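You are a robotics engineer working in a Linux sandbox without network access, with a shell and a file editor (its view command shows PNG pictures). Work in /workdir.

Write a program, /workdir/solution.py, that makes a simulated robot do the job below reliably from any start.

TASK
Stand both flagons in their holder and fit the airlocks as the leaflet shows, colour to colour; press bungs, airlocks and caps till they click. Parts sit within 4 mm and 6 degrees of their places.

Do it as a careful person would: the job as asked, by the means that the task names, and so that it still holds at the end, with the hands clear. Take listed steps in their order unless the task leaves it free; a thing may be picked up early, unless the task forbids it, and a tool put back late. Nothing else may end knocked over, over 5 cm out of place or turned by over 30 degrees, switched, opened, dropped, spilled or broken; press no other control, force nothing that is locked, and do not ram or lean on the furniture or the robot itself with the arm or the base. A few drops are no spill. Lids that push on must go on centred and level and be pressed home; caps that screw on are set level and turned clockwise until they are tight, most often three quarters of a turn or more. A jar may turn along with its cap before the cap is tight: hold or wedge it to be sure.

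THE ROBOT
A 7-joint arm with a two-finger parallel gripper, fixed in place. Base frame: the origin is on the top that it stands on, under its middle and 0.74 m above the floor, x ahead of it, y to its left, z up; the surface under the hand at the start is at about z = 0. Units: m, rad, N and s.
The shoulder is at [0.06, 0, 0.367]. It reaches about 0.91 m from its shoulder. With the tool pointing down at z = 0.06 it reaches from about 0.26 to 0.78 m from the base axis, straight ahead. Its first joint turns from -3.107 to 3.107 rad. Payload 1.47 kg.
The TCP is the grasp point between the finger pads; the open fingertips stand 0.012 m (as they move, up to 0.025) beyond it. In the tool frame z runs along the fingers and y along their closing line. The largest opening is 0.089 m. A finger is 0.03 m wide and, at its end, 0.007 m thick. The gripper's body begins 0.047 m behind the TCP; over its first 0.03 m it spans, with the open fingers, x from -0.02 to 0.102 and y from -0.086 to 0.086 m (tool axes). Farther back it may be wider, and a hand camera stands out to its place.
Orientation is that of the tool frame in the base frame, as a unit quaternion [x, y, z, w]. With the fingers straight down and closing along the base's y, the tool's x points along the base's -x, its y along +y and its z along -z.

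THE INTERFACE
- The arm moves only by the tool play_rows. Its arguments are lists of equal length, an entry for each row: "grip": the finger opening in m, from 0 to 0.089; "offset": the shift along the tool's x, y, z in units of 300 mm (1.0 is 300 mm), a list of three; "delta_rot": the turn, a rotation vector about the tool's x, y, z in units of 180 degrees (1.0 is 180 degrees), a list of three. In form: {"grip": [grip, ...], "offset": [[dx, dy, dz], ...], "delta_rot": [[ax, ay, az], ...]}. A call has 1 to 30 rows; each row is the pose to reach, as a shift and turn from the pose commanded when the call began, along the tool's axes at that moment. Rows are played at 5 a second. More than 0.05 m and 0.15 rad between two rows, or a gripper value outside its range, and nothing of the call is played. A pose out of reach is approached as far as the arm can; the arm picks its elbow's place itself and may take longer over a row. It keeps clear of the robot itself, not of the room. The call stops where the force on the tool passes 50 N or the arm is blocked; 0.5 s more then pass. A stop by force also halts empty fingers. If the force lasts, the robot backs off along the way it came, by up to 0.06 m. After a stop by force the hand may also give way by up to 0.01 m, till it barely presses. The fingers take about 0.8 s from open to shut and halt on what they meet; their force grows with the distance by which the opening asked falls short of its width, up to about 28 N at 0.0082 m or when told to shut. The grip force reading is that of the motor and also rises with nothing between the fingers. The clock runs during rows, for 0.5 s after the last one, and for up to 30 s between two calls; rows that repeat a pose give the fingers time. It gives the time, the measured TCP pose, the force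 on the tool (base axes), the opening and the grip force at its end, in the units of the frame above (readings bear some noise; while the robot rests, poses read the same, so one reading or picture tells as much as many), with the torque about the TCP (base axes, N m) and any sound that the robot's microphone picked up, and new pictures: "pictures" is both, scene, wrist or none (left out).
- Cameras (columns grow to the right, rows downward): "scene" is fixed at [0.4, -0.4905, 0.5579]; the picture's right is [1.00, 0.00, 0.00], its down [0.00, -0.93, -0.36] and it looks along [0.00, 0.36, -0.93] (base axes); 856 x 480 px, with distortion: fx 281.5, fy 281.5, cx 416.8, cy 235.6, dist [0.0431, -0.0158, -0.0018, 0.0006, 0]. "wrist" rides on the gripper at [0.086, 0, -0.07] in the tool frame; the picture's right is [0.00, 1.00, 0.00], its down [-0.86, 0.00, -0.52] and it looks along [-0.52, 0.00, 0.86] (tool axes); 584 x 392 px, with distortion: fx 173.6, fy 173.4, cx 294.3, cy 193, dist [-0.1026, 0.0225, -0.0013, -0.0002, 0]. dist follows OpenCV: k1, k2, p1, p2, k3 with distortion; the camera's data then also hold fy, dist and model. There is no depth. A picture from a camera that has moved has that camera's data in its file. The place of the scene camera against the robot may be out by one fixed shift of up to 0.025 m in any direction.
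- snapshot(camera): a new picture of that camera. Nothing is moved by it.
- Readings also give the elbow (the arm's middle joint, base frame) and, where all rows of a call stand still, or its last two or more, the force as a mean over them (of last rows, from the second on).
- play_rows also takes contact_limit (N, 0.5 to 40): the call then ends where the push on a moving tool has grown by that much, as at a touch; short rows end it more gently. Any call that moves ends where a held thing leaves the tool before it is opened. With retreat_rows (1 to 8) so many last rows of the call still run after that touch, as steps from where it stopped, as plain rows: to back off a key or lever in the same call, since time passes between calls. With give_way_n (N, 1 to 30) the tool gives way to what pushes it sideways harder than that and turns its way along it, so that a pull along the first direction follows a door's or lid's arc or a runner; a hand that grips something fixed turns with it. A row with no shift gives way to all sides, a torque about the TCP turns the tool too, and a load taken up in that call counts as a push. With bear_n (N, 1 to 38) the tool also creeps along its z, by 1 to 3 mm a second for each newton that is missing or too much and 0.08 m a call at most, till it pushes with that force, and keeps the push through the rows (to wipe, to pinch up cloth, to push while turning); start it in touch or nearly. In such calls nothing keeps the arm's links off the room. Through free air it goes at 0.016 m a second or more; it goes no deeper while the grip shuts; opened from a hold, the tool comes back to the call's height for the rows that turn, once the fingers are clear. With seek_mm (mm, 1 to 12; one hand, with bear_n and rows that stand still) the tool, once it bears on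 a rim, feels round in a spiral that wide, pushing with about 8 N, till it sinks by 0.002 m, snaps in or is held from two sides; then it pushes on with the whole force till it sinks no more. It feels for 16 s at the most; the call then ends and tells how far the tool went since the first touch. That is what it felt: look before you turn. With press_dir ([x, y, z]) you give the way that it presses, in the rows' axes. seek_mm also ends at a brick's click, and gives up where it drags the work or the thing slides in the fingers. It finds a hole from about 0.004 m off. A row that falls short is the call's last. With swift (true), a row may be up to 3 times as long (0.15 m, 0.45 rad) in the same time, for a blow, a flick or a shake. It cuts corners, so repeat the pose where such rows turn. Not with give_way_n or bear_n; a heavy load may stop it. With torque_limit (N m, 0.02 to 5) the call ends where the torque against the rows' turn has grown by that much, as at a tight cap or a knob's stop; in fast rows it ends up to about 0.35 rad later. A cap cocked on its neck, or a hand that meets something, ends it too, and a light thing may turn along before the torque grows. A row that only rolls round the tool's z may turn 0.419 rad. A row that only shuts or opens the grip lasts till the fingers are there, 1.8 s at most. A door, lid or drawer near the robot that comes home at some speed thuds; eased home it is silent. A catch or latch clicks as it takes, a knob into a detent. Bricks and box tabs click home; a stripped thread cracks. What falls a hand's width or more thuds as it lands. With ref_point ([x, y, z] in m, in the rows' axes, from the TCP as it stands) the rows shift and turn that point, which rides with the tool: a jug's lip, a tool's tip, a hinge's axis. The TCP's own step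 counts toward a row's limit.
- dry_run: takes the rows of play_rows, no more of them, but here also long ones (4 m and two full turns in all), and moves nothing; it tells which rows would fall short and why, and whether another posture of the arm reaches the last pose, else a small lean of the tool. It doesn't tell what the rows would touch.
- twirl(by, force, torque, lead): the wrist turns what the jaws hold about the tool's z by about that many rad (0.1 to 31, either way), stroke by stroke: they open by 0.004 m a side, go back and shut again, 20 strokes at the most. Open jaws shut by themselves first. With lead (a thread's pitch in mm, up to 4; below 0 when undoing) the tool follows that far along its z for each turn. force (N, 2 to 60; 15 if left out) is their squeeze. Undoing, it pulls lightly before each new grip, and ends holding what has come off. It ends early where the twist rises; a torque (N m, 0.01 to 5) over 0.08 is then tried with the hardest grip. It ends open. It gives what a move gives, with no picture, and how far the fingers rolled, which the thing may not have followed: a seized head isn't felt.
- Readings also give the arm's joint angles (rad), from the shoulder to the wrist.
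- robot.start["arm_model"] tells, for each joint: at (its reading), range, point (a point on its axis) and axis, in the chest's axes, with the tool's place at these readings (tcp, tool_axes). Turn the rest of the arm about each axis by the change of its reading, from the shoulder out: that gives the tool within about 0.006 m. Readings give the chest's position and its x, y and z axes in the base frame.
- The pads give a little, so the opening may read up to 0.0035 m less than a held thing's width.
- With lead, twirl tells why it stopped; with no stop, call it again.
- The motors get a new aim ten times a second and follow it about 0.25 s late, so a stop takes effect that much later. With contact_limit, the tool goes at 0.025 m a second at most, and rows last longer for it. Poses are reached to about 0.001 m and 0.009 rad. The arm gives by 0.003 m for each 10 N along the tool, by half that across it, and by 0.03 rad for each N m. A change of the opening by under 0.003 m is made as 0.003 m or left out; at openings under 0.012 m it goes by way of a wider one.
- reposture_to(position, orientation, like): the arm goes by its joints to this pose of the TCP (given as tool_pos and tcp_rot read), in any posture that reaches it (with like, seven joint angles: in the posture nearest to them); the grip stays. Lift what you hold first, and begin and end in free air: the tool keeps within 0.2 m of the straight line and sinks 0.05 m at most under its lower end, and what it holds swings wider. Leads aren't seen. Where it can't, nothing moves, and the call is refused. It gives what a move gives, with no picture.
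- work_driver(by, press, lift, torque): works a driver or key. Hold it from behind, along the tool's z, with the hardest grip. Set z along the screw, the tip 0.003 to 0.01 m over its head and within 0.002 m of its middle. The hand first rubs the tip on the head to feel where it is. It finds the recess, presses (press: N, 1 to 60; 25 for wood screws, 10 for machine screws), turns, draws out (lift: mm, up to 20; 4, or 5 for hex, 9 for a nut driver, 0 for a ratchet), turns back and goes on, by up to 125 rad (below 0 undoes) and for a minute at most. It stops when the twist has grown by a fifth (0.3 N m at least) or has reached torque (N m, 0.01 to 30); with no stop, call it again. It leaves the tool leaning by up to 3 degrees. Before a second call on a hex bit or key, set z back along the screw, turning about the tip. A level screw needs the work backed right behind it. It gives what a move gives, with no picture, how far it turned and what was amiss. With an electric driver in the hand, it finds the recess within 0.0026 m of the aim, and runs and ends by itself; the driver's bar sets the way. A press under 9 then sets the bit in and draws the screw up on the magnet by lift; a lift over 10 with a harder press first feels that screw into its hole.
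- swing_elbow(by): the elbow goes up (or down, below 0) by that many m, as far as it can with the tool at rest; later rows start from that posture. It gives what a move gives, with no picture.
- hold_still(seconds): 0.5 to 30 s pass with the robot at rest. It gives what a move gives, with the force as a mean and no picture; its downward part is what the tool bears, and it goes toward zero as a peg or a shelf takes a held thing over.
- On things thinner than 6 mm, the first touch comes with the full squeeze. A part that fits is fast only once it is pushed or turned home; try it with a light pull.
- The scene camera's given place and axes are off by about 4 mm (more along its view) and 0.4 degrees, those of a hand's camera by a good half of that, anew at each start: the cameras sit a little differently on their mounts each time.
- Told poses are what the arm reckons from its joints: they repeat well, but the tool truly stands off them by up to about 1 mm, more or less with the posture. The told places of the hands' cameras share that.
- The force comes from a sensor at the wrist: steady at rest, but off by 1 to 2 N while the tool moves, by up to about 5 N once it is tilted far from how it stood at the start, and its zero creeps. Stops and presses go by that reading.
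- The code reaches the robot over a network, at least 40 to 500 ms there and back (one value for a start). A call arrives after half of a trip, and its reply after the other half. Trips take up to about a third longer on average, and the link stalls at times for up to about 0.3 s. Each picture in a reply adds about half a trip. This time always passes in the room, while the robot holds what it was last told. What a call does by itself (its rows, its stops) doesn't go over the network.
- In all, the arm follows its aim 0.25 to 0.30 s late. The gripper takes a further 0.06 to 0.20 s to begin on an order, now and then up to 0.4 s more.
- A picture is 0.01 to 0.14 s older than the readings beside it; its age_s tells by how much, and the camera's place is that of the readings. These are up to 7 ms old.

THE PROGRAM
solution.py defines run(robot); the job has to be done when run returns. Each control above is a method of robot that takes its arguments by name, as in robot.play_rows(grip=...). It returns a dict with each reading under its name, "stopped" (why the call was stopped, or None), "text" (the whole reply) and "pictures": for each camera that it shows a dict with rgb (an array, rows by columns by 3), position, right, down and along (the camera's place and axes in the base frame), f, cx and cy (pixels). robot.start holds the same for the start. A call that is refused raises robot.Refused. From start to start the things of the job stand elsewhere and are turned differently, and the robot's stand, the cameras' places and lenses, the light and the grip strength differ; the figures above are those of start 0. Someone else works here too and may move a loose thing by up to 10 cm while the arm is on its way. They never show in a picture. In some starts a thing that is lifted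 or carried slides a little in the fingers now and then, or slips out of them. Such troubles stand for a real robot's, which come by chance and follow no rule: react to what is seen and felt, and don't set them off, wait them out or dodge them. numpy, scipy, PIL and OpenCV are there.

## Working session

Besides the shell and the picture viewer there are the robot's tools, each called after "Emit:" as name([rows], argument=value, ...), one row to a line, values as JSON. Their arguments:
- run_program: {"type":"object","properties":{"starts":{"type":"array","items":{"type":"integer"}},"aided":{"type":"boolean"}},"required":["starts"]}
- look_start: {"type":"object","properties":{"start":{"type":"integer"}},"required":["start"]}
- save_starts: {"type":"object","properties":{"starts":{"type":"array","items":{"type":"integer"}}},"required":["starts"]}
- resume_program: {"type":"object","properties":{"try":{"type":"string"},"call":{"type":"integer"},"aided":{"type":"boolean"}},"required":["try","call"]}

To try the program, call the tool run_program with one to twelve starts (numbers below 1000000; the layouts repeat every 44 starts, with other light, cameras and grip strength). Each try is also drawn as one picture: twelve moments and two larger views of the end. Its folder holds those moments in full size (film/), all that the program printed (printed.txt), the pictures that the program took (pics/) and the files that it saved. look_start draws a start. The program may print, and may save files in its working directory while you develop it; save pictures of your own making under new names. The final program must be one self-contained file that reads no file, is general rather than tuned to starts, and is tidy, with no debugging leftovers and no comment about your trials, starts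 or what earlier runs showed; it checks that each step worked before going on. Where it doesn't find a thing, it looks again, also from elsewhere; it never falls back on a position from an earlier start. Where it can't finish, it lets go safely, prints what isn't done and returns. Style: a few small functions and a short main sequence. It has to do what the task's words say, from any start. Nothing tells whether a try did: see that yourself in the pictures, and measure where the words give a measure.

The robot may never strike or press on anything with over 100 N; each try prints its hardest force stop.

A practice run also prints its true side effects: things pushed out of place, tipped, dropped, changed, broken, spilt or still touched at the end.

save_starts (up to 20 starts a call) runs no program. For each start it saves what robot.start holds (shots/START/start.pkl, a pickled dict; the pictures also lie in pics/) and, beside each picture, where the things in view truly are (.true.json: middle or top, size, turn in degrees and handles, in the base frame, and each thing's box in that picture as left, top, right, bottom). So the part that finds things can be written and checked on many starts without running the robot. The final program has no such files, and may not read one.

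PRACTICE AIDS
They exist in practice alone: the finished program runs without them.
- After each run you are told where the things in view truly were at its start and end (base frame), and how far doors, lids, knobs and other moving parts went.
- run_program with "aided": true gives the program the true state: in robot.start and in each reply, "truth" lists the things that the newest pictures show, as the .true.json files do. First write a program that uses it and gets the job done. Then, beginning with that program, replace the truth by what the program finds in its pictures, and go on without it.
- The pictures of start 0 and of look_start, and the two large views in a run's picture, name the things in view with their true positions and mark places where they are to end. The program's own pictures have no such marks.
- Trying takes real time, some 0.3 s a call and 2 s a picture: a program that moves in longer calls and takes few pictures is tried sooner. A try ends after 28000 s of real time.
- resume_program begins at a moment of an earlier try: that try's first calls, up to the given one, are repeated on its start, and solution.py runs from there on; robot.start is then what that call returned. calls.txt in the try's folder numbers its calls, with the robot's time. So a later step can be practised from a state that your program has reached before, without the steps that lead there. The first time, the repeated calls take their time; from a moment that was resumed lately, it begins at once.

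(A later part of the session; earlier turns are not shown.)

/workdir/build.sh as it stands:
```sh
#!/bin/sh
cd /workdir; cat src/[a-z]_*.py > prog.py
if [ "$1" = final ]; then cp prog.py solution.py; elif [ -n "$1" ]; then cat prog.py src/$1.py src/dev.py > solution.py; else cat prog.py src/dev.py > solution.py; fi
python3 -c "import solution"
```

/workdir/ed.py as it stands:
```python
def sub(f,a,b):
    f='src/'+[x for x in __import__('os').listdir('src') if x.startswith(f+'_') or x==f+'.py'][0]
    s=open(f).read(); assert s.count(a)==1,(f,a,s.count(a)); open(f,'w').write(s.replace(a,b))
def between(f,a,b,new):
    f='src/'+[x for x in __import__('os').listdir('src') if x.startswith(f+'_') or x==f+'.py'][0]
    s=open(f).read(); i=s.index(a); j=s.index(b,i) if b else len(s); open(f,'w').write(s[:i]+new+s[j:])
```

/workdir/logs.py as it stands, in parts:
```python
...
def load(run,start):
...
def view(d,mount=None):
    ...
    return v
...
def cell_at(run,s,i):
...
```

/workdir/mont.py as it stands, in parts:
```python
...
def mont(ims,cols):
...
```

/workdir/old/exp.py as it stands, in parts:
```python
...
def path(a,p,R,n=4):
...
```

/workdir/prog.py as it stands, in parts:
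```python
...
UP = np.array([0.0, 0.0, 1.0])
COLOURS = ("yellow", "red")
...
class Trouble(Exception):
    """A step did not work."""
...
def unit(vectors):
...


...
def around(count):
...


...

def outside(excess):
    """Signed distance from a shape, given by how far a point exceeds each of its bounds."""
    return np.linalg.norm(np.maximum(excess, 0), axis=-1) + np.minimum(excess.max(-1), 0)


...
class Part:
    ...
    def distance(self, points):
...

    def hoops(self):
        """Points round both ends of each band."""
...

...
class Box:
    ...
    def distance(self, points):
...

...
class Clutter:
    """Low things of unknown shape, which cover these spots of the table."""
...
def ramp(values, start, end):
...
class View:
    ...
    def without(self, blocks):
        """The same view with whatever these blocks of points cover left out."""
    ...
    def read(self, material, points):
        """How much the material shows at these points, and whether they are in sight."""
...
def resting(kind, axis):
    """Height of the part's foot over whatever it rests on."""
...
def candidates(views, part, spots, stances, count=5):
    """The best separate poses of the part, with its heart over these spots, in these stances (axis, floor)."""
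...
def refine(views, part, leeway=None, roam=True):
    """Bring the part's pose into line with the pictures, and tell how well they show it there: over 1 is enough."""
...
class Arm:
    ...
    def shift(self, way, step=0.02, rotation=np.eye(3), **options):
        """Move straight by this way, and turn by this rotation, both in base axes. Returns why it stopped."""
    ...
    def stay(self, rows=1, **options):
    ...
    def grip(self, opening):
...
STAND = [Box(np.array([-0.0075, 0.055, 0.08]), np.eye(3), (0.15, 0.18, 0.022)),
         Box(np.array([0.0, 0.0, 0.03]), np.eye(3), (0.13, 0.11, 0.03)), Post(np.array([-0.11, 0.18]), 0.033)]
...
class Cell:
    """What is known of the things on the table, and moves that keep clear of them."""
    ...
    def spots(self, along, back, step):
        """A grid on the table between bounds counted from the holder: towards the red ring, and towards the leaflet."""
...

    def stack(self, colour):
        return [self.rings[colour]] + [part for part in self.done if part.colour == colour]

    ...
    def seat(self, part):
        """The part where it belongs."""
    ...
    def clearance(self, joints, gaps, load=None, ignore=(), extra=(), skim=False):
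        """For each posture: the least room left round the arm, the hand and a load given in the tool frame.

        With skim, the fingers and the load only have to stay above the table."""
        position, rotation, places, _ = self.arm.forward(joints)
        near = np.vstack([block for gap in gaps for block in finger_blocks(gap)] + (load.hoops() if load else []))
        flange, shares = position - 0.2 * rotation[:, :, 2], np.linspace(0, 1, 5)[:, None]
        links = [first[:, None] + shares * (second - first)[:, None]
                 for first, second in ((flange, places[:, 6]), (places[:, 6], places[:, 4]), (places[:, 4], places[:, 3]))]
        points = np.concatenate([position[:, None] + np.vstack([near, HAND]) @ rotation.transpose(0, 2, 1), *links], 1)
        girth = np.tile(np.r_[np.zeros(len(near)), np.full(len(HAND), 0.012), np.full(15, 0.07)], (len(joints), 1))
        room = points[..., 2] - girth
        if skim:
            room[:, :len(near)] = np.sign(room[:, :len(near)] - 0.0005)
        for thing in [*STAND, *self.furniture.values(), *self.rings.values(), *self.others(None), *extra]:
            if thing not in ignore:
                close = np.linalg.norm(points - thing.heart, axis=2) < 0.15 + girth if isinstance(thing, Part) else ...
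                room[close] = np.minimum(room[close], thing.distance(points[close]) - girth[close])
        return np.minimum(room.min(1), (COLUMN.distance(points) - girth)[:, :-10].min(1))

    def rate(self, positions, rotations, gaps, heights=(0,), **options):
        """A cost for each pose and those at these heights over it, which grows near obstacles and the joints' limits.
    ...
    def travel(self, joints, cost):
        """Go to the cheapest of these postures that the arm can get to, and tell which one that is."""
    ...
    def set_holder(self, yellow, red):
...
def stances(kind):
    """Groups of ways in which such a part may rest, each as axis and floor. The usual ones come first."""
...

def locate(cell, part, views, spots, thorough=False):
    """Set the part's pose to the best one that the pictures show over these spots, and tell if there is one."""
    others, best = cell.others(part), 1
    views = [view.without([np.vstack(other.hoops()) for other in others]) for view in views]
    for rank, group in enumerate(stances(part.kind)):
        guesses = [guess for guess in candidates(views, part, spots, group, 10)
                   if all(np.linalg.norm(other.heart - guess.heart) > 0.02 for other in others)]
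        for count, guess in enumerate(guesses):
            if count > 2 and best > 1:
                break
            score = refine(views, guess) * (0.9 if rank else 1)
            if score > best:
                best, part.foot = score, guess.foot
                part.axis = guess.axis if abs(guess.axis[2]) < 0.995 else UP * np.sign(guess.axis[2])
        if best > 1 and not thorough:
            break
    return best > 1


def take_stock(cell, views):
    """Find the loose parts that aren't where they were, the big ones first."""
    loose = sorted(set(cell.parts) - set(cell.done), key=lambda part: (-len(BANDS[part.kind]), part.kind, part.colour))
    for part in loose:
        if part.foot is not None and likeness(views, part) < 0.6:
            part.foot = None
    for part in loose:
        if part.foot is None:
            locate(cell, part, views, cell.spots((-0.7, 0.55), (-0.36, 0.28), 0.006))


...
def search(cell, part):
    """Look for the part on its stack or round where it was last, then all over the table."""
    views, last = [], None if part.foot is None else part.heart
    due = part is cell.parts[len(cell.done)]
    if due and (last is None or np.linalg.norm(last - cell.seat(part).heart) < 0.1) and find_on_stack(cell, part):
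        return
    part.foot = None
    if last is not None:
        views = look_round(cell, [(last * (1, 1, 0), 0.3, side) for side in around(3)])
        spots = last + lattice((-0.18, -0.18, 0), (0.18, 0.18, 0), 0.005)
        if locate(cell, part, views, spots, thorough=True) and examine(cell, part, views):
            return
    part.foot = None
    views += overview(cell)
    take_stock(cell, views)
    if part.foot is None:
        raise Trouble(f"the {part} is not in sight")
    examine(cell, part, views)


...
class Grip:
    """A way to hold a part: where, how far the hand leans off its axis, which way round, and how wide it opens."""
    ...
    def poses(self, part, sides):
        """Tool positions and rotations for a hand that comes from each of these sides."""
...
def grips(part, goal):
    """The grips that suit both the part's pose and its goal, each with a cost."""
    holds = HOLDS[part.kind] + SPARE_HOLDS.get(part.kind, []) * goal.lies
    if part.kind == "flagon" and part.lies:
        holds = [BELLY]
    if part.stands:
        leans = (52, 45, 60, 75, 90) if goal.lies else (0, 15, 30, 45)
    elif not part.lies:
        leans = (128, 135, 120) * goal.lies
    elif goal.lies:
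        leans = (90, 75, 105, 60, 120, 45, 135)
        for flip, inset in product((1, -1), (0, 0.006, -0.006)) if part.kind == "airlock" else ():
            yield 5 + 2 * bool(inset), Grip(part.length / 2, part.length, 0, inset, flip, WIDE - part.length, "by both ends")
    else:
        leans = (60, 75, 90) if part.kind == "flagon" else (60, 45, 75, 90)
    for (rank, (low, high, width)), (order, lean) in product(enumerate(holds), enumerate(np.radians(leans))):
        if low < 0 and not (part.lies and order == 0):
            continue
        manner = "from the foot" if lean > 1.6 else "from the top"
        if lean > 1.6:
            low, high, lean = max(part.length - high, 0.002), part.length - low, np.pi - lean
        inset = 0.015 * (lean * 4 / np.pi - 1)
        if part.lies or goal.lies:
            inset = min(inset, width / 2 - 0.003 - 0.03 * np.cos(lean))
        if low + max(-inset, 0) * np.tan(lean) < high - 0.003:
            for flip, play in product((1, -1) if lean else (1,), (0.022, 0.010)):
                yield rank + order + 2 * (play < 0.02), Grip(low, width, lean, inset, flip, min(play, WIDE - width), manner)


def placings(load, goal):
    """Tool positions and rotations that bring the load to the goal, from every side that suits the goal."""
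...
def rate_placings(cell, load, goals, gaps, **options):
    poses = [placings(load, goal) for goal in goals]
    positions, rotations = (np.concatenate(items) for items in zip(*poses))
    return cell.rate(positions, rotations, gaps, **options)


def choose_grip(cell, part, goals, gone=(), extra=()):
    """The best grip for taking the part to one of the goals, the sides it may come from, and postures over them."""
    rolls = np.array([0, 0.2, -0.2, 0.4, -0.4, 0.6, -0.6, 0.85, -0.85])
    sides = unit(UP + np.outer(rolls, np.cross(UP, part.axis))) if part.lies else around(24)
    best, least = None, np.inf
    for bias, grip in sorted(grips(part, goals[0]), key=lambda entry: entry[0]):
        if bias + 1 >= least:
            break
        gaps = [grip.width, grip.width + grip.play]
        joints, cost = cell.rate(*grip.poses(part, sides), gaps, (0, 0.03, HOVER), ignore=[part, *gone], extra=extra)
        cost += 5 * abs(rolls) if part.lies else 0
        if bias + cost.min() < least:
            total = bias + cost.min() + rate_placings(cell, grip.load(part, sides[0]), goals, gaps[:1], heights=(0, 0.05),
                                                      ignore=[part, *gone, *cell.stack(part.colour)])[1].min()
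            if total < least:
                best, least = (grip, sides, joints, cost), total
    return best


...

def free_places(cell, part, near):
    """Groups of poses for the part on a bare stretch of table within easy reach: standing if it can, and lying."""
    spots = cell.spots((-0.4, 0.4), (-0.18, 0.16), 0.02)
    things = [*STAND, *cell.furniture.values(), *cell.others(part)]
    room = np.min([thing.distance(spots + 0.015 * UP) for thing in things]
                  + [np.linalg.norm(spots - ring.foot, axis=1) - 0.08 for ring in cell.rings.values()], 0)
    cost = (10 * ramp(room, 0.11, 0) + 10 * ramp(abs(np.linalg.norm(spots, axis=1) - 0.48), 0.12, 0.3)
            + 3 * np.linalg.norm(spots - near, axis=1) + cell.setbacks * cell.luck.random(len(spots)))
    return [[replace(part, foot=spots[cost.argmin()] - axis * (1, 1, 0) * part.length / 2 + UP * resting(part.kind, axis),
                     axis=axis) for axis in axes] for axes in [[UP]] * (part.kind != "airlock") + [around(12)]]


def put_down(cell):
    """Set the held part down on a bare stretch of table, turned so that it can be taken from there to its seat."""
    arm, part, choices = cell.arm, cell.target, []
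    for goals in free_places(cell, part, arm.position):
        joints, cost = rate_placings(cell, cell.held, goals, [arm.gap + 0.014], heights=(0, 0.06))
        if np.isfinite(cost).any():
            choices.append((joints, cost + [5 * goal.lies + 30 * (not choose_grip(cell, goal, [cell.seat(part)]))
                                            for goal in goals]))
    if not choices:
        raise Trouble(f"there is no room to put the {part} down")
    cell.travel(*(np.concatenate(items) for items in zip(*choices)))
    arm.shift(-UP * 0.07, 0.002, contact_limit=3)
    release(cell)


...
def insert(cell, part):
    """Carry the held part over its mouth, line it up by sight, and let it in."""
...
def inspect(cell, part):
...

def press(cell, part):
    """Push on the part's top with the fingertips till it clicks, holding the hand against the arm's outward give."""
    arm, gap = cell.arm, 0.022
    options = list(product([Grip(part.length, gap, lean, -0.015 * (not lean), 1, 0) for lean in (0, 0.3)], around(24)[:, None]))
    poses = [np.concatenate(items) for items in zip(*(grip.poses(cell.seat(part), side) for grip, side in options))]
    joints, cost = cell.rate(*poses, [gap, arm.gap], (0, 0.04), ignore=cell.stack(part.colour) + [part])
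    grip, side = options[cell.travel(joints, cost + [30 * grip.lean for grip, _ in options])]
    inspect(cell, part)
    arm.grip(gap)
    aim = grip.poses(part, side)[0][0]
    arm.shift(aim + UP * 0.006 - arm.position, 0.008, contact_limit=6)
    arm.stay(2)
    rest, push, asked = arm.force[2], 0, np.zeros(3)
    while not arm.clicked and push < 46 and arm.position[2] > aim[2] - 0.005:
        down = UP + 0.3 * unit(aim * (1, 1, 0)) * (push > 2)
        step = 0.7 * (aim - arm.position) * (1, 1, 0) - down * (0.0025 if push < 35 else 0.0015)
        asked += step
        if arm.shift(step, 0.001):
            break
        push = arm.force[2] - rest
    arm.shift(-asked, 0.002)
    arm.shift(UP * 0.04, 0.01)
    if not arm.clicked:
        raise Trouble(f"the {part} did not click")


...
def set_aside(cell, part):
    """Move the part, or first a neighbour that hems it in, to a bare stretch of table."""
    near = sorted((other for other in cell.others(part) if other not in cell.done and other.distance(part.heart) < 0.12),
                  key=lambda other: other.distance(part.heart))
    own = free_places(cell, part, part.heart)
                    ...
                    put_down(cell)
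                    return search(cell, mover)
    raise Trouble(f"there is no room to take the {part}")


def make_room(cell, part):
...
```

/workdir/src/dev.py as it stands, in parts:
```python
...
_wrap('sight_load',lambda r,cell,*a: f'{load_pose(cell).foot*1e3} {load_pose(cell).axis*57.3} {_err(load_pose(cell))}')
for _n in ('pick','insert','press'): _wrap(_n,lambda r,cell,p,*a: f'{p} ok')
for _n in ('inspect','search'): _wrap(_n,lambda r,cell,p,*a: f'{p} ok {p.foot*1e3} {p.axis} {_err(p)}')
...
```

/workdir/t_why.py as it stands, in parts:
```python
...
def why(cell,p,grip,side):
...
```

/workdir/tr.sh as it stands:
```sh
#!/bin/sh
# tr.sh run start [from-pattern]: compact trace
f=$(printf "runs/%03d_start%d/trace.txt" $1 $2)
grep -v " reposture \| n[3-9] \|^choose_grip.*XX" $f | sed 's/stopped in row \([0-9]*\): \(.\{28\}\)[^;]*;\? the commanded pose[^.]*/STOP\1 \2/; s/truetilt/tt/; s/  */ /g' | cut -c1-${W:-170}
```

```bash
cd /workdir && cat > /tmp/w.py <<'E'
import sys; sys.path.insert(0,'/workdir')
from t_why import *
cell,L=cell_at(31,70,-1); p=cell.parts[2]
for k,b in cell.furniture.items():
    if isinstance(b,Box): print(k,(b.centre-cell.centre)@cell.frame,b.half)
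print((p.foot-cell.centre)@cell.frame)
for b,g in grips(p,cell.seat(p)):
    if g.play<.02:
        print('%.0f %+d'%(np.degrees(g.lean),g.flip),[(i,w) for i,s in enumerate(around(24)) if not (w:=why(cell,p,g,s)).startswith('IK')])
E
timeout 300 python3 /tmp/w.py; python3 show.py 31 70 1 2 -3 -6
```

```text
board [0. 0. 0.] (0.122, 0.05, 0.012)
wall [-0.    0.94  0.  ] (2, 0.5, 2)
leaflet [0.03  0.282 0.068] (0.215, 0.05, 0.205)
next leaflet [-0.67   0.321  0.068] (0.215, 0.05, 0.205)
block [-0.     0.125  0.   ] (0.066, 0.023, 0.034)
[-0.237  0.277 -0.   ]
0 +1 []
15 +1 [(8, 'leaflet -13'), (9, 'leaflet -11'), (10, 'leaflet -18'), (11, 'leaflet -23'), (12, 'leaflet -30'), (13, 'leaflet -44'), (14, 'leaflet -50'), (15, 'leaflet -57'), (16, 'leaflet -61')]
15 -1 [(8, 'leaflet -17'), (9, 'leaflet -11'), (10, 'leaflet -20'), (11, 'leaflet -27'), (13, 'leaflet -40'), (14, 'leaflet -49'), (15, 'leaflet -61'), (16, 'leaflet -61')]
30 +1 [(8, 'leaflet -9'), (9, 'leaflet -11'), (10, 'leaflet -20'), (11, 'leaflet -27'), (12, 'leaflet -35'), (13, 'leaflet -47'), (14, 'leaflet -55'), (15, 'leaflet -70'), (16, 'leaflet -88'), (17, 'leaflet -99')]
30 -1 [(8, 'leaflet -10'), (9, 'leaflet -11'), (10, 'leaflet -20'), (11, 'leaflet -31'), (12, 'leaflet -38'), (13, 'leaflet -50'), (14, 'leaflet -54'), (15, 'leaflet -70'), (16, 'leaflet -88'), (17, 'leaflet -99')]
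45 +1 [(8, 'leaflet -7'), (9, 'leaflet -11'), (10, 'leaflet -21'), (11, 'leaflet -32'), (12, 'leaflet -40'), (13, 'leaflet -54'), (14, 'leaflet -60'), (15, 'leaflet -80'), (16, 'leaflet -106'), (17, 'leaflet -113')]
45 -1 [(8, 'leaflet -7'), (9, 'leaflet -11'), (10, 'leaflet -21'), (11, 'leaflet -33, clutter -1'), (13, 'leaflet -55, clutter -8'), (14, 'leaflet -62, clutter -8'), (15, 'leaflet -80, clutter -0'), (16, 'leaflet -107'), (17, 'leaflet -113')]
```

View /workdir/v/a.jpg

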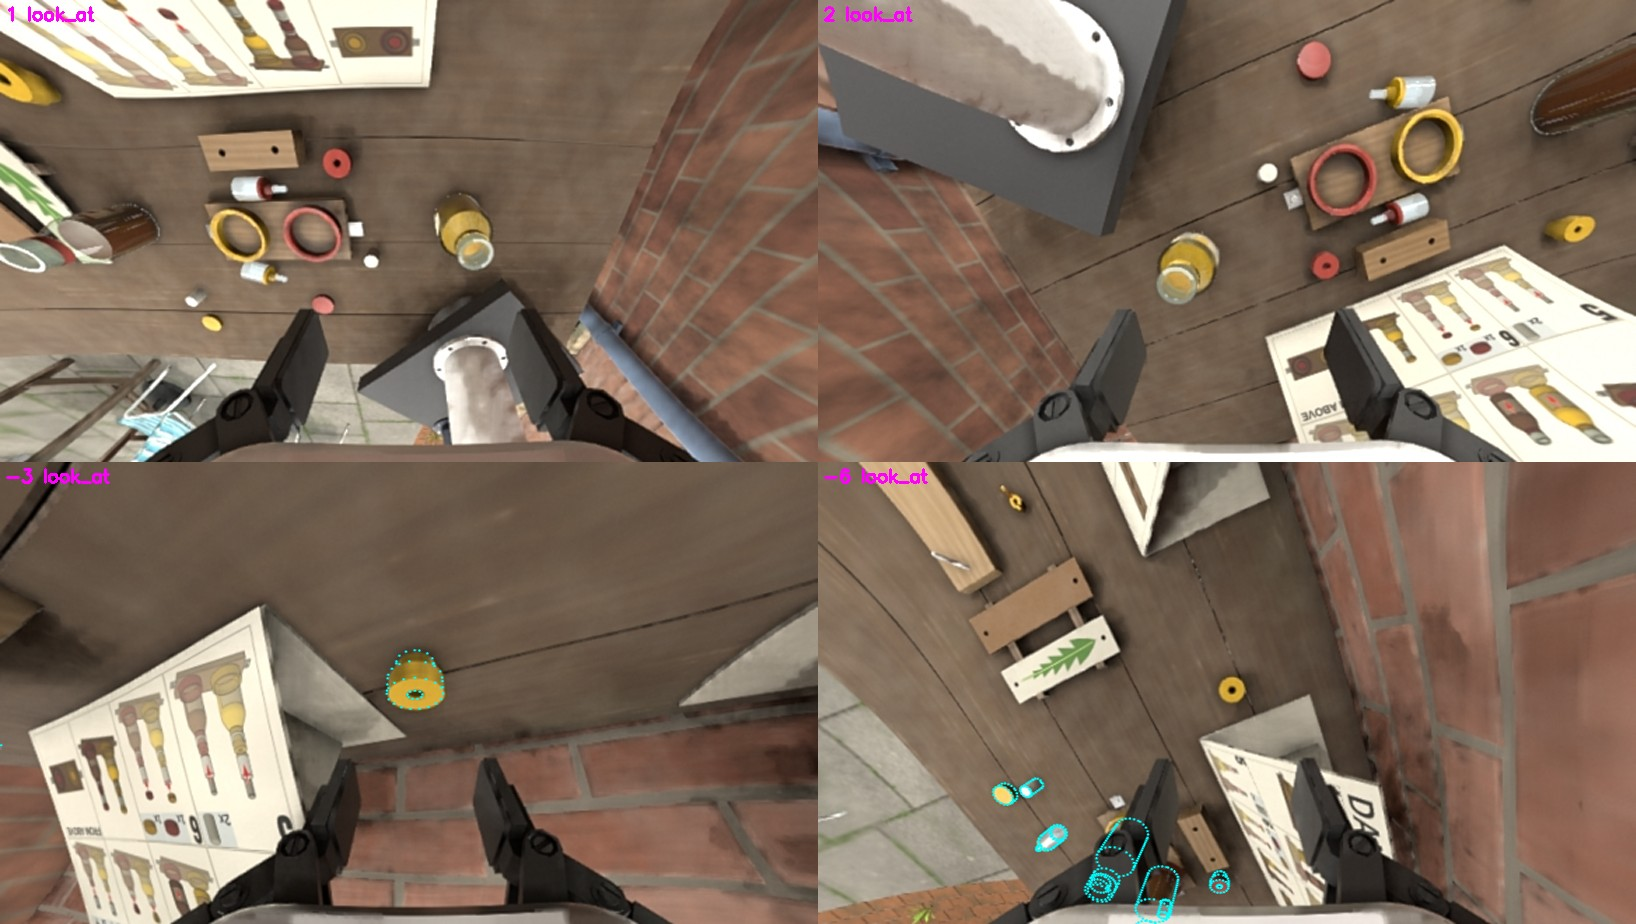

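```bash
cd /workdir && python3 - <<'E'
from ed import *
between('f','def locate(','def take_stock(','''def locate(cell, part, views, spots, thorough=False):
    """Set the part's pose to the best one that the pictures show over these spots, and tell if there is one."""
    others, best = cell.others(part), 1
    views = [view.without([np.vstack(other.hoops()) for other in others]) for view in views]

    def vacant(guess):
        return all(np.linalg.norm(other.heart - guess.heart) > 0.02 and other.distance(guess.heart) > 0.004
                   for other in others) and all(ring.distance(guess.heart) > 0.002 for ring in cell.rings.values())

    for rank, group in enumerate(stances(part.kind)):
        for count, guess in enumerate(filter(vacant, candidates(views, part, spots, group, 10))):
            if count > 2 and best > 1:
                break
            score = refine(views, guess) * (0.9 if rank else 1)
            if score > best and vacant(guess):
                best, part.foot = score, guess.foot
                part.axis = guess.axis if abs(guess.axis[2]) < 0.995 else UP * np.sign(guess.axis[2])
        if best > 1 and not thorough:
            break
    return best > 1


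''')
sub('f','''cell.spots((-0.7, 0.55), (-0.36, 0.28), 0.006))''','''cell.spots((-0.7, 0.55), (-0.36, 0.4), 0.006), thorough=cell.setbacks > 0)''')
sub('f','''    if last is not None:
        views = look_round''','''    if last is not None and cell.setbacks not in (3, 6):
        views = look_round''')
sub('f','''then all over the table."""''','''then, or after many setbacks, all over the table."""''')
sub('g','''else (0, 15, 30, 45)''','''else (0, 15, 30, 45, 60, 75)''')
sub('g','''if part.lies else around(24)''','''if part.lies else around(48)''')
E
./build.sh; cat > /tmp/w2.py <<'E'
import sys; sys.path.insert(0,'/workdir')
from t_why import *
cell,L=cell_at(31,70,-1); p=cell.parts[2]; t=time.time()
for G in [[cell.seat(p)]]+free_places(cell,p,p.heart):
    c=choose_grip(cell,p,G); print(c and (c[0],np.where(np.isfinite(c[3])),c[3].min()),time.time()-t)
for b,g in grips(p,cell.seat(p)):
    if g.play<.02 and g.flip==1:
        print('%.0f %+d'%(np.degrees(g.lean),g.flip),[(i,why(cell,p,g,around(48)[i])) for i in range(13,17)])
print(cell.arm.low,cell.arm.high)
E
timeout 300 python3 /tmp/w2.py; grep -n "left the tool" runs/031_start63/trace.txt | cut -c1-100; grep -n "left the tool" runs/031_start63/calls.txt | cut -c1-100
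```

```text
None 1.3499441146850586
None 2.6958234310150146
None 3.964294195175171
0 +1 [(13, 'IK h0 -1.00'), (14, 'IK h0 -1.00'), (15, 'IK h0 -1.00'), (16, 'IK h0 -1.00')]
15 +1 [(13, 'IK h0 -1.00'), (14, 'IK h0 -1.00'), (15, 'IK h0 -0.04'), (16, 'leaflet -13')]
30 +1 [(13, 'IK h0 -1.00'), (14, 'IK h0 -1.00'), (15, 'leaflet -7'), (16, 'leaflet -9')]
45 +1 [(13, 'IK h0 -1.00'), (14, 'IK h0 -1.00'), (15, 'leaflet -3'), (16, 'leaflet -7')]
60 +1 [(13, 'IK h0 -1.00'), (14, 'IK h0 -1.00'), (15, 'IK h0 -1.00'), (16, 'leaflet -4')]
75 +1 [(13, 'IK h0 -1.00'), (14, 'IK h0 -1.00'), (15, 'IK h0 -1.00'), (16, 'IK h0 -0.03')]
[-3.054 -2.025 -3.054  0.6   -3.054 -1.658 -3.054] [3.054 2.059 3.054 3.159 3.054 3.107 3.054]
123:  71 reposture travel p [  70.4 -659.9  178.4] F [-0.2 -0.6 -0.7] gap 0.0 the held thing left th
124:!! insert the arm was stopped on its way (the held thing left the tool; the commanded pose is no
125:!! fit the arm was stopped on its way (the held thing left the tool; the commanded pose is now t
```

```bash
cd /workdir && cat src/exp2.py src/exp3.py; grep -n "examine\|^search\|!! " runs/031_start70/trace.txt | sed -n '1,14p' | cut -c1-120; sed -n '/!! fit the yellow bung is not/,/choose_grip/p' runs/031_start70/trace.txt | grep -v refine | cut -c1-110; tail -n 3 runs/031_start70/calls.txt; grep -n "left the" runs/031_start63/calls.txt; sed -n '69,73p' runs/031_start63/calls.txt
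```

```text
def run(robot):
    cell=Cell(robot); arm=cell.arm; find_holder(cell); rng=np.random.default_rng(0); out=[]
    arm.grip(.04)
    home=np.array([0,0,0,2.2,0,.94,0.]); cell.travel(home[None],np.zeros(1))
    n=0
    while n<150:
        q=np.clip(arm.joints+rng.uniform(-1,1,7)*(.4,.4,0,.4,.8,.6,1.2),(-.6,-.8,0,2.5,-2.2,-1,-2.95),(.8,.9,0,3.12,2.2,2.6,2.95)); q[2]=0
        line=np.linspace(arm.joints,q,10); P=arm.forward(line)[0]
        if cell.clearance(line,[.04]).min()<.002 or (P[:,2].min()<.17 and n) or P[-1,2]<.17: 
            if rng.random()<.002: n+=1
            continue
        n+=1; q0=arm.joints; t=arm.reply['time_s']
        try: ok=arm.reposture(q)
        except Trouble as e: ok=str(e)
        out.append((q0,q,ok,arm.joints,arm.reply['time_s']-t))
    _pk.dump(out,open('probe.pkl','wb'))
def run(robot):
    arm=Arm(robot); arm.opening=0.022
    def tilt(): return Rotation.from_matrix(arm.rotation@R0.T).as_rotvec()
    for k in (0,0.2,0.4,0.6):
        arm.stay(3); F0=arm.force; T0=np.array(arm.reply['torque']); p0=arm.position; R0=arm.rotation
        r=unit(p0*(1,1,0)); t=np.cross(UP,r); asked=np.zeros(3); o=[]
        for i in range(9):
            step=-UP*.0025-r*.0025*k*((arm.force-F0)[2]>1.5 or i>=2); asked+=step; arm.shift(step,.001); F=arm.force-F0
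            if F[2]>2: o.append('%.0f:%+.1f/%+.1f/%+.0f/%+.2f'%(F[2],F@r,(arm.position-p0)@r*1e3,tilt()@t*1e3,(np.array(arm.reply['torque'])-T0)@t))
            if F[2]>19: break
        arm.stay(10); F=arm.force-F0; o.append('wait %.0f:%+.1f/%+.1f'%(F[2],F@r,(arm.position-p0)@r*1e3))
        print(k,*o,'snap'*arm.clicked); arm.shift(-asked,.002)
    print('closing . radial',arm.rotation[:,1]@r)
93:search yellow airlock ok [336.9 301.2  15.6] [ 0.9 -0.5  0. ] err [-0.8  0.   0.2] truetilt 90
149:search red airlock ok [ 264.1 -252.    16.5] [ 0.5 -0.9  0. ] err [-0.4 -0.1  0.1] truetilt 90
229:!! pick the yellow bung is not where it was
230:!! fit the yellow bung is not where it was
267:search yellow bung ok [789.   54.7  -0. ] [0. 0. 1.] err [ 0.  -0.3 -0.5] truetilt 0
271:!! fit there is no room to take the yellow bung
313:search yellow bung ok [789.   54.7  -0. ] [0. 0. 1.] err [-0.  -0.3 -0.5] truetilt 0
317:!! fit there is no room to take the yellow bung
353:search yellow bung ok [788.9  54.9   0. ] [0. 0. 1.] err [-0.1 -0.1 -0.5] truetilt 0
357:!! fit there is no room to take the yellow bung
394:search yellow bung ok [789.   54.7  -0. ] [0. 0. 1.] err [ 0.  -0.3 -0.5] truetilt 0
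398:!! fit there is no room to take the yellow bung
434:search yellow bung ok [789.1  54.8   0. ] [0. 0. 1.] err [ 0.1 -0.2 -0.5] truetilt 0
438:!! fit there is no room to take the yellow bung
!! fit the yellow bung is not where it was
  121 shift let_go p [752.1 130.8 127.7] F [-0.4  0.2 -0.2] gap 59.2 
  122 reposture travel p [725.  142.4 208.7] F [0.  0.3 0.2] gap 59.2  [0.26, 0.7, -0.01, 1.46, -0.2, 0.79, 0.
LOOK 29 look_at look_round
  124 reposture travel p [710.  166.3 200.4] F [0.  0.3 0. ] gap 59.2  [0.3, 0.7, 0.01, 1.46, -0.3, 0.84, -0.5
  125 reposture travel p [694.8 189.1 193.7] F [-0.1  0.   0. ] gap 59.2  [0.35, 0.71, 0.02, 1.46, -0.37, 0.88
LOOK 30 look_at look_round
  127 reposture travel p [691.  155.3 188.3] F [-0.4  0.2  0.2] gap 59.2  [0.25, 0.66, 0.02, 1.56, -0.14, 0.8,
  128 reposture travel p [692.3 117.5 189.8] F [-0.1  0.2  0. ] gap 59.2  [0.17, 0.62, -0.0, 1.63, 0.11, 0.73,
  129 reposture travel p [694.3  71.4 193.6] F [-0.7  0.4  0.1] gap 59.2  [0.05, 0.57, 0.02, 1.72, 0.31, 0.64,
LOOK 31 look_at look_round
  131 reposture travel p [694.9  71.3 243.4] F [-0.3  0.7  0.4] gap 59.2  [0.07, 0.5, -0.0, 1.69, 0.29, 0.75, 
  132 reposture travel p [725.8  90.2 250.9] F [-0.4  0.2  0.3] gap 59.2  [0.12, 0.65, 0.02, 1.38, -0.02, 0.96
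  133 reposture travel p [754.8  89.4 267.8] F [-0.1 -0.2  0.2] gap 59.2  [0.21, 0.81, 0.01, 1.08, -0.32, 1.16
  134 reposture travel p [778.5  80.4 305.7] F [-0.3 -0.2  0.1] gap 59.2  [0.27, 0.98, 0.06, 0.76, -0.65, 1.4,
  135 reposture travel p [778.6  80.  107. ] F [-0.2 -0.3 -0.3] gap 59.2  [0.26, 1.18, 0.01, 0.93, -0.71, 1.07
LOOK 32 look_at look_round
  137 reposture travel p [819.3 114.6 253.6] F [0.1 0.  0.1] gap 59.2  [0.28, 0.98, 0.0, 0.92, -0.62, 1.02, -1
  138 reposture travel p [739.9 103.7 133.9] F [-0.4  0.1 -0.1] gap 59.2  [0.27, 0.83, -0.01, 1.5, -0.88, 0.68
LOOK 33 look_at look_round
  140 reposture travel p [740.1 103.6 133.6] F [-0.1  0.2  0.1] gap 59.2  [0.27, 0.84, -0.01, 1.5, -0.88, 0.69
LOOK 34 look_at look_round
search yellow bung ok [789.   54.7  -0. ] [0. 0. 1.] err [ 0.  -0.3 -0.5] truetilt 0
choose_grip yellow bung none
269 571.3 s reposture_to
270 572.1 s play_rows
271 580.6 s play_rows
69 164.5 s play_rows
70 166.3 s play_rows
71 168.5 s reposture_to
72 170.2 s play_rows
73 171.7 s play_rows
```

```bash
cd /workdir && python3 - <<'E'
from ed import *
between('g','def free_places(','def put_down(','''def awkwardness(cell, part, spots):
    """A cost for each spot, which is low on a bare stretch of table within easy reach."""
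    spots = spots * (1, 1, 0)
    room = np.min([thing.distance(spots + 0.015 * UP) for thing in cell.things(part)]
                  + [np.linalg.norm(spots - ring.foot, axis=1) - 0.08 for ring in cell.rings.values()], 0)
    return (10 * ramp(room, 0.11, 0) + 10 * ramp(abs(np.linalg.norm(spots, axis=1) - 0.48), 0.12, 0.4)
            + cell.setbacks * cell.luck.random(len(spots)))


def free_places(cell, part, near):
    """Groups of poses for the part on the handiest spot near this point: standing if it can, and lying."""
    spots = cell.spots((-0.4, 0.4), (-0.18, 0.16), 0.02)
    spot = spots[np.argmin(awkwardness(cell, part, spots) + 3 * np.linalg.norm(spots - near, axis=1))]
    return [[replace(part, foot=spot - axis * (1, 1, 0) * part.length / 2 + UP * resting(part.kind, axis), axis=axis)
             for axis in axes] for axes in [[UP]] * (part.kind != "airlock") + [around(12)]]


''')
sub('g','10 * ramp(abs(np.linalg.norm(spots, axis=1) - 0.48), 0.12, 0.4)','15 * ramp(abs(np.linalg.norm(spots, axis=1) - 0.48), 0.12, 0.39)')
between('g','def press(','    arm.shift(aim + UP * 0.006','''def poise(cell, point, gap, leans, way=0 * UP, **options):
    """Hover so that the fingertips can come down on the point and go on this way. Returns the TCP's offset from it."""
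    touches = [Grip(0, gap, lean, -0.015 * (not lean), flip, 0) for lean, flip in product(leans, (1, -1))]
    positions, rotations = joined(touch.poses(Part("spot", "", point, UP), around(24)) for touch in touches)
    cost = 9 * (rotations[:, 2, 2] > -0.999)
    for share in (1, 0.5, 0) if way.any() else (0,):
        joints, more = cell.rate(positions + share * way, rotations, [gap, cell.arm.gap], (0, 0.04), **options)
        cost = np.maximum(cost, 0) + more
    return positions[cell.travel(joints, cost)] - point


def drag(cell, part):
    """Draw a part that no grip suits into the open, with the shut fingertips on its top."""
    arm, hoops, cell.target = cell.arm, np.vstack(part.hoops()), part
    sides = unit(part.axis * (1, 1, 0)) * [[1], [-1]] if part.lies else around(16)
    ways = np.vstack([sides * length for length in (0.03, 0.06, 0.1)])
    swept = hoops + ways[:, None, None] * np.linspace(0.2, 1, 9)[:, None, None]
    free = np.min([thing.distance(swept).min((1, 2)) for thing in cell.things(part)], 0) > -0.002
    if not free.any() or part.kind == "flagon" and part.stands:
        raise Trouble(f"there is no room to take the {part}")
    way = ways[free][awkwardness(cell, part, part.heart + ways[free]).argmin()]
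    crown = np.r_[part.heart[:2], hoops[:, 2].max()]
    arm.grip(0)
    aim = crown + poise(cell, crown, 0, (0, 0.4, 0.8), way, ignore=[part])
    arm.shift(aim - 0.003 * UP - arm.position, 0.002, contact_limit=2)
    arm.shift(way, 0.003, bear_n=4, press_dir=(-UP @ arm.rotation).tolist())
    arm.shift(UP * 0.05, 0.01)
    part.foot = part.foot + way


def press(cell, part):
    """Push on the part's top with the fingertips till it clicks, holding the hand against the arm's outward give."""
    arm, gap = cell.arm, 0.022
    offset = poise(cell, cell.seat(part).top, gap, (0, 0.3), ignore=cell.stack(part.colour) + [part])
    inspect(cell, part)
    arm.grip(gap)
    aim = part.top + offset
''')
sub('g','cost = np.maximum(cost, 0) + more','cost = cost + more')
sub('g','''    poses = [placings(load, goal) for goal in goals]
    positions, rotations = (np.concatenate(items) for items in zip(*poses))
    return cell.rate(positions, rotations, gaps, **options)''','''    return cell.rate(*joined(placings(load, goal) for goal in goals), gaps, **options)''')
sub('g','cell.travel(*(np.concatenate(items) for items in zip(*choices)))','cell.travel(*joined(choices))')
sub('a','def outside(','''def joined(pairs):
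    return [np.concatenate(items) for items in zip(*pairs)]


def outside(''')
sub('e','''    def stack(self''','''    def things(self, part):
        """All that is in the way of the part."""
        return [*STAND, *self.furniture.values(), *self.rings.values(), *self.others(part)]

    def stack(self''')
sub('e','for thing in [*STAND, *self.furniture.values(), *self.rings.values(), *self.others(None), *extra]:','for thing in [*self.things(None), *extra]:')
sub('z','''                    return search(cell, mover)
    raise Trouble(f"there is no room to take the {part}")
''','''                    return search(cell, mover)
    drag(cell, part)
    search(cell, part)
''')
sub('dev',"for _n in ('pick','insert','press')","for _n in ('pick','insert','press','drag')")
E
cat > mkres.py <<'E'
"mkres.py run start look: src/exp9.py restores the Cell of that look and goes on with the job"
from logs import *
import sys,base64
run,s,i=map(int,sys.argv[1:4]); L=load(run,s); d=L[i]
st={k:d[k] for k in ('table','mount','centre','frame','parts','done','furniture')}
open('src/exp9.py','w').write(f'''
def _restore(robot):
    import pickle,base64
    d=pickle.loads(base64.b64decode({base64.b64encode(pickle.dumps(st))!r}))
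    cell=Cell(robot); cell.table=d['table']; cell.mount=d['mount']; cell.arm.opening=cell.arm.gap
    cell.set_holder(*[Part('ring',c,d['centre']+d['frame']@[s*.062,0,.012],UP) for c,s in zip(COLOURS,(-1,1))])
    cell.parts=[Part(**p) for p in d['parts']]; cell.done=[cell.parts[k] for k in d['done']]
    for k,x in d['furniture'].items():
        if 'tree' in x: o=Clutter.__new__(Clutter); o.tree=x['tree']
        else: o=Box(**x)
        cell.furniture[k]=o
    return cell
def run(robot):
    cell=_restore(robot)
'''+''.join('    '+l+'\n' for l in sys.argv[4].split(';;')))
E
python3 - <<'E'
s=open('/workdir/src/exp9.py').read() if __import__('os').path.exists('/workdir/src/exp9.py') else ''
E
./build.sh; python3 mkres.py 31 70 34 "persist(cell,fit,cell.parts[2])" && sed -i 's/^    cell=Cell(robot); cell.table/    robot.start.setdefault("arm_model",_AM); robot.start.setdefault("chest position",[0,0,.3671]); cell=Cell(robot); cell.table/' src/exp9.py; python3 - <<'E'
import pickle
s=pickle.load(open('/workdir/shots/26/start.pkl','rb')); print(s.keys()); print(s['chest position'])
E
sed -n '139,142p' runs/031_start70/calls.txt; grep -n "^  14[0-2] \|LOOK 3[45]" runs/031_start70/trace.txt | cut -c1-80
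```

```text
dict_keys(['stopped', 'text', 'time_s', 'tool_pos', 'tcp_rot', 'ft_force', 'torque', 'finger_gap', 'grip_force', 'joint angles', 'elbow', 'chest position', 'chest axes', 'pictures', 'arm_model'])
[0.0001, 0.0001, 0.3668]
139 305.4 s play_rows
140 306.3 s reposture_to
141 307.2 s play_rows
142 318.1 s play_rows
263:  140 reposture travel p [740.1 103.6 133.6] F [-0.1  0.2  0.1] gap 59.2  [0
264:LOOK 34 look_at look_round
272:  142 shift let_go p [739.9 103.2 183.7] F [-0.2  0.   0. ] gap 59.2 
276:LOOK 35 look_at look_round
```

```bash
cd /workdir && python3 mkres.py 31 70 34 "persist(cell,fit,cell.parts[2])" && ./build.sh exp9
```

```text
(no output)
```

Emit:
resume_program(try="runs/031_start70", call=141, aided=true)

```text
start 70: the program ran to its end; ended at 565 s after 114 calls; force stops 0; side effects: none; picture: runs/032_start70/film.png
truly, at the start (base frame, m): flower brew flagon middle [0.237, -0.136, 0.068], turned 174.0 degrees; airlock bell middle [0.483, 0.331, 0.016], turned -154.0 degrees; root brew flagon middle [0.626, 0.26, 0.068], turned 70.0 degrees; airlock bell middle [0.286, 0.008, 0.016], turned -21.0 degrees; yellow bung middle [0.754, 0.13, 0.014], turned -99.0 degrees; yellow airlock middle [0.401, 0.17, 0.017], turned -151.0 degrees; yellow airlock cap middle [0.434, 0.39, 0.006], turned 94.0 degrees; red bung middle [0.417, -0.073, 0.014], turned 122.0 degrees; red airlock middle [0.48, 0.036, 0.017], turned -47.0 degrees; red airlock cap middle [0.286, 0.161, 0.006], turned 44.0 degrees; airlock block middle [0.514, -0.005, 0.017], turned -135.0 degrees; airlock leaflet middle [0.611, -0.143, 0.133], turned -135.0 degrees; leaf blotter middle [0.728, 0.322, 0.016], turned -45.0 degrees
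truly, at the end (base frame, m): flower brew flagon middle [0.469, 0.127, 0.08], turned 173.0 degrees; airlock bell middle [0.483, 0.331, 0.016], turned -154.0 degrees; root brew flagon middle [0.381, 0.039, 0.08], turned -4.0 degrees; airlock bell middle [0.286, 0.008, 0.016], turned -21.0 degrees; yellow bung middle [0.469, 0.127, 0.147], turned -90.0 degrees; yellow airlock middle [0.37, 0.283, 0.016], turned -120.0 degrees; yellow airlock cap middle [0.434, 0.39, 0.006], turned 94.0 degrees; red bung middle [0.417, -0.073, 0.014], turned 122.0 degrees; red airlock middle [0.283, -0.284, 0.017], turned -150.0 degrees; red airlock cap middle [0.286, 0.161, 0.006], turned 44.0 degrees; airlock block middle [0.514, -0.005, 0.017], turned -135.0 degrees; airlock leaflet middle [0.611, -0.143, 0.133], turned -135.0 degrees; leaf blotter middle [0.728, 0.322, 0.016], turned -45.0 degrees; short slatted rest middle [0.758, 0.352, 0.007], turned -135.0 degrees
```

```bash
cd /workdir && W=150 ./tr.sh 32 70 | grep -v "^refine\|LOOK" | head -50
```

```text
choose_grip yellow bung none
choose_grip yellow bung none
choose_grip yellow bung none
 1 stay grip p [740.2 103.6 133.7] F [0. 0.2 0.1] gap 0.0 
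 4 shift drag p [785.4 61.3 53.4] F [-0.5 -0.3 0.7] gap 0.0 STOP22 the force on the tool change
 5 shift drag p [748.3 151.9 27.6] F [-0.2 -2.6 4. ] gap 0.0 
 6 shift drag p [747. 153.5 74.7] F [-0.3 -0.2 -0.1] gap 0.0 
drag yellow bung ok
search yellow bung ok [788.2 54.3 0. ] [0. 0. 1.] err [-0.8 -0.7 -0.5] tt 0
choose_grip yellow bung none
choose_grip yellow bung none
choose_grip yellow bung none
 27 stay grip p [724.5 80.6 133.7] F [-0.4 0.5 0. ] gap 0.0 
 31 shift drag p [785.2 59.6 53.3] F [-0.3 0.1 -0.1] gap 0.0 STOP22 the force on the tool change
 32 shift drag p [748.1 151. 27.6] F [ 0.8 -2. 3.6] gap 0.0 
 33 shift drag p [746.6 151.1 74.9] F [-0.1 0.2 -0.7] gap 0.0 
drag yellow bung ok
search yellow bung ok [788.1 53.7 -0. ] [0. 0. 1.] err [ 0.1 -0.3 -0.5] tt 0
choose_grip yellow bung none
choose_grip yellow bung none
choose_grip yellow bung none
 54 stay grip p [724.2 79.8 133.9] F [ 0. 0.2 -0.1] gap 0.0 
 58 shift drag p [785. 59.6 53.5] F [-0.3 -0.2 0.9] gap 0.0 STOP22 the force on the tool change
 59 shift drag p [747.6 149.5 27.6] F [ 0.2 -3. 4.7] gap 0.0 
 60 shift drag p [745.9 151.5 73.9] F [-0.6 0. -0.3] gap 0.0 
drag yellow bung ok
search yellow bung ok [784.5 59.8 11.3] [-0.4 0.8 0.4] err [-0.8 -0. 0.8] tt 66
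choose_grip yellow bung lean 45 flip -1 low 0.016 play 0.022 cost 10.0
 78 stay grip p [757.4 95.4 104.9] F [-0.2 0. -0.2] gap 58.8 
 84 shift close_in p [769.5 90.5 76.1] F [0. 0.1 0. ] gap 58.8 
 86 shift close_in p [769.2 91.6 39.6] F [-0.1 0.1 -0.1] gap 58.8 
 87 stay grip p [769.5 91.8 40.9] F [-0.5 0.1 2.4] gap 30.8 
 88 shift pick p [769.5 92. 90.8] F [-0.4 -0.1 -0.4] gap 30.4 
pick yellow bung ok
sight_load [468.2 127.8 182. ] [-0.1 -0. 57.3] err [ 0.2 -0.2 1.5] tt 1
align yellow flagon 0.47 [468.4 127.8 12. ]
sight_mouth [468.4 127.8 12. ] err [-0.6 0.8 -0.5] tt 0
 93 shift bring p [476.9 119. 194.6] F [-2.1 0.2 -0.7] gap 35.1 
 94 shift let_in p [477.6 118.8 179.4] F [-1.9 -0.2 -0.3] gap 35.6 STOP27 the force on the tool change
 95 stay grip p [476.6 119.1 179.4] F [-2.1 0.3 -0.7] gap 40.0 
 96 stay grip p [476.5 119.1 179.4] F [-2.1 0.2 -0.5] gap 50.0 
 97 shift release p [476.9 119.2 229.4] F [-2.1 0.3 -0.3] gap 50.0 
insert yellow bung ok
align yellow bung 0.94 [467.3 128.2 133. ]
inspect yellow bung ok [467.3 128.2 133. ] [0. 0. 1.] err [-1.7 1.2 -1.5] tt 0
 102 stay grip p [468.9 128.1 225.4] F [-0.4 -0.1 -0.1] gap 22.0 
 103 shift press p [466.9 127.6 190.3] F [0. 0.1 0. ] gap 22.0 
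 104 stay press p [467. 127.7 190.5] F [0. 0.1 0. ] gap 22.0 
 105 shift press p [466.9 128.1 188.4] F [-0.2 0.3 -0.2] gap 22.0 
 106 shift press p [468. 128.2 186.5] F [-0.2 0.3 0.6] gap 22.0 
```

```bash
cd /workdir && python3 - <<'E'
from ed import *
sub('g','''    arm.shift(way, 0.003, bear_n=4, press_dir=(-UP @ arm.rotation).tolist())
''','''    arm.stay(10, bear_n=4, press_dir=(-UP @ arm.rotation).tolist())
    for _ in range(5): arm.shift(way / 5, 0.003); arm.stay(pictures="wrist"); print([x['centre']+[x['tilt']] for x in arm.reply['truth'] if x['name'].endswith(part.kind) and np.linalg.norm(x['centre']-part.heart)<.15])
''')
E
python3 mkres.py 31 70 34 "drag(cell,cell.parts[2])" && ./build.sh exp9
```

```text
(no output)
```

Emit:
resume_program(try="runs/031_start70", call=141, aided=true)

```text
start 70: the program ran to its end; ended at 337 s after 16 calls; force stops 0; side effects: none; picture: runs/033_start70/film.png
truly, at the start (base frame, m): flower brew flagon middle [0.237, -0.136, 0.068], turned 174.0 degrees; airlock bell middle [0.483, 0.331, 0.016], turned -154.0 degrees; root brew flagon middle [0.626, 0.26, 0.068], turned 70.0 degrees; airlock bell middle [0.286, 0.008, 0.016], turned -21.0 degrees; yellow bung middle [0.754, 0.13, 0.014], turned -99.0 degrees; yellow airlock middle [0.401, 0.17, 0.017], turned -151.0 degrees; yellow airlock cap middle [0.434, 0.39, 0.006], turned 94.0 degrees; red bung middle [0.417, -0.073, 0.014], turned 122.0 degrees; red airlock middle [0.48, 0.036, 0.017], turned -47.0 degrees; red airlock cap middle [0.286, 0.161, 0.006], turned 44.0 degrees; airlock block middle [0.514, -0.005, 0.017], turned -135.0 degrees; airlock leaflet middle [0.611, -0.143, 0.133], turned -135.0 degrees; leaf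 blotter middle [0.728, 0.322, 0.016], turned -45.0 degrees
truly, at the end (base frame, m): flower brew flagon middle [0.469, 0.127, 0.08], turned 173.0 degrees; airlock bell middle [0.483, 0.331, 0.016], turned -154.0 degrees; root brew flagon middle [0.381, 0.039, 0.08], turned -4.0 degrees; airlock bell middle [0.286, 0.008, 0.016], turned -21.0 degrees; yellow bung middle [0.779, 0.071, 0.016], turned -127.0 degrees; yellow airlock middle [0.37, 0.283, 0.016], turned -120.0 degrees; yellow airlock cap middle [0.434, 0.39, 0.006], turned 94.0 degrees; red bung middle [0.417, -0.073, 0.014], turned 122.0 degrees; red airlock middle [0.283, -0.284, 0.017], turned -150.0 degrees; red airlock cap middle [0.286, 0.161, 0.006], turned 44.0 degrees; leaf blotter middle [0.728, 0.322, 0.016], turned -45.0 degrees; short slatted rest middle [0.758, 0.352, 0.007], turned -135.0 degrees; corrugated card middle [0.788, 0.383, 0.016], turned -45.0 degrees; airlock block middle [0.514, -0.005, 0.017], turned -135.0 degrees; airlock leaflet middle [0.611, -0.143, 0.133], turned -135.0 degrees; wing nut middle [0.917, 0.433, 0.009], turned -120.0 degrees
[[0.785, 0.064, 0.017, 36]]
[[0.779, 0.071, 0.016, 66]]
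[[0.779, 0.071, 0.016, 66]]
[[0.779, 0.071, 0.016, 66]]
[[0.779, 0.071, 0.016, 66]]
```

```bash
cd /workdir && W=150 ./tr.sh 33 70 | grep -v "^refine\|LOOK" | head -50
```

```text
 1 stay grip p [740.2 103.6 133.7] F [-0.3 0. 0.1] gap 0.0 
 4 shift drag p [785.7 60.8 53.4] F [0. 0.1 1.8] gap 0.0 
 5 stay drag p [786. 60.6 53.3] F [-2.3 0.8 5.3] gap 0.0 
 6 shift drag p [778. 78.6 53.4] F [-0.7 0.3 4. ] gap 0.0 
 8 shift drag p [769.3 96.7 51. ] F [-0.5 0.1 -0.2] gap 0.0 
 10 shift drag p [762.6 115.5 51. ] F [-0.6 -0.2 -0.1] gap 0.0 
 12 shift drag p [754.6 134.1 50.6] F [-0.2 -0.2 0.1] gap 0.0 
 14 shift drag p [747. 151.9 50.5] F [-0.3 -0.1 -0.2] gap 0.0 
 16 shift drag p [746.7 152.1 100.7] F [-0.3 -0.2 -0.2] gap 0.0 
drag yellow bung ok
real 31 cpu 1
```

```bash
cd /workdir && grep -n -B1 "LOOK 8 " runs/028_start21/trace.txt | cut -c1-60; python3 - <<'E'
from logs import *
L=load(28,21); print([(i,d['tag'][0],'clutter' in d['furniture']) for i,d in enumerate(L[:18])])
E
grep -B1 "LOOK 1[3-7] " runs/028_start21/trace.txt | cut -c1-60
```

```text
24-  24 reposture travel p [  79.3 -326.4  265.5] F [ 0.1 -0
25:LOOK 8 look_at look_round
[(0, 'find_holder', False), (1, 'look_at', False), (2, 'look_at', False), (3, 'look_at', False), (4, 'look_at', False), (5, 'look_at', False), (6, 'look_at', False), (7, 'look_at', False), (8, 'look_at', False), (9, 'close_in', True), (10, 'close_in', True), (11, 'look_at', True), (12, 'look_at', True), (13, 'look_at', True), (14, 'look_at', True), (15, 'look_at', True), (16, 'look_at', True), (17, 'look_at', True)]
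  51 reposture travel p [ 220.7 -581.1  209.9] F [-0.1 -0.5 
LOOK 13 look_at look_round
--
  55 reposture travel p [ 200.9 -550.4  208.8] F [ 0.2  0.1 
LOOK 14 look_at look_round
  57 reposture travel p [ 245.  -546.5  209.6] F [-0.1 -0.3 
LOOK 15 look_at look_round
--
  61 reposture travel p [ 208.6 -571.   209.8] F [-0.1 -0.5 
LOOK 16 look_at look_round
--
  65 reposture travel p [ 306.2 -530.4  194.3] F [0.2 0.  0.
LOOK 17 look_at look_round
```

```bash
cd /workdir && python3 mkres.py 28 21 14 "drag(cell,cell.parts[5])" && ./build.sh exp9
```

```text
(no output)
```

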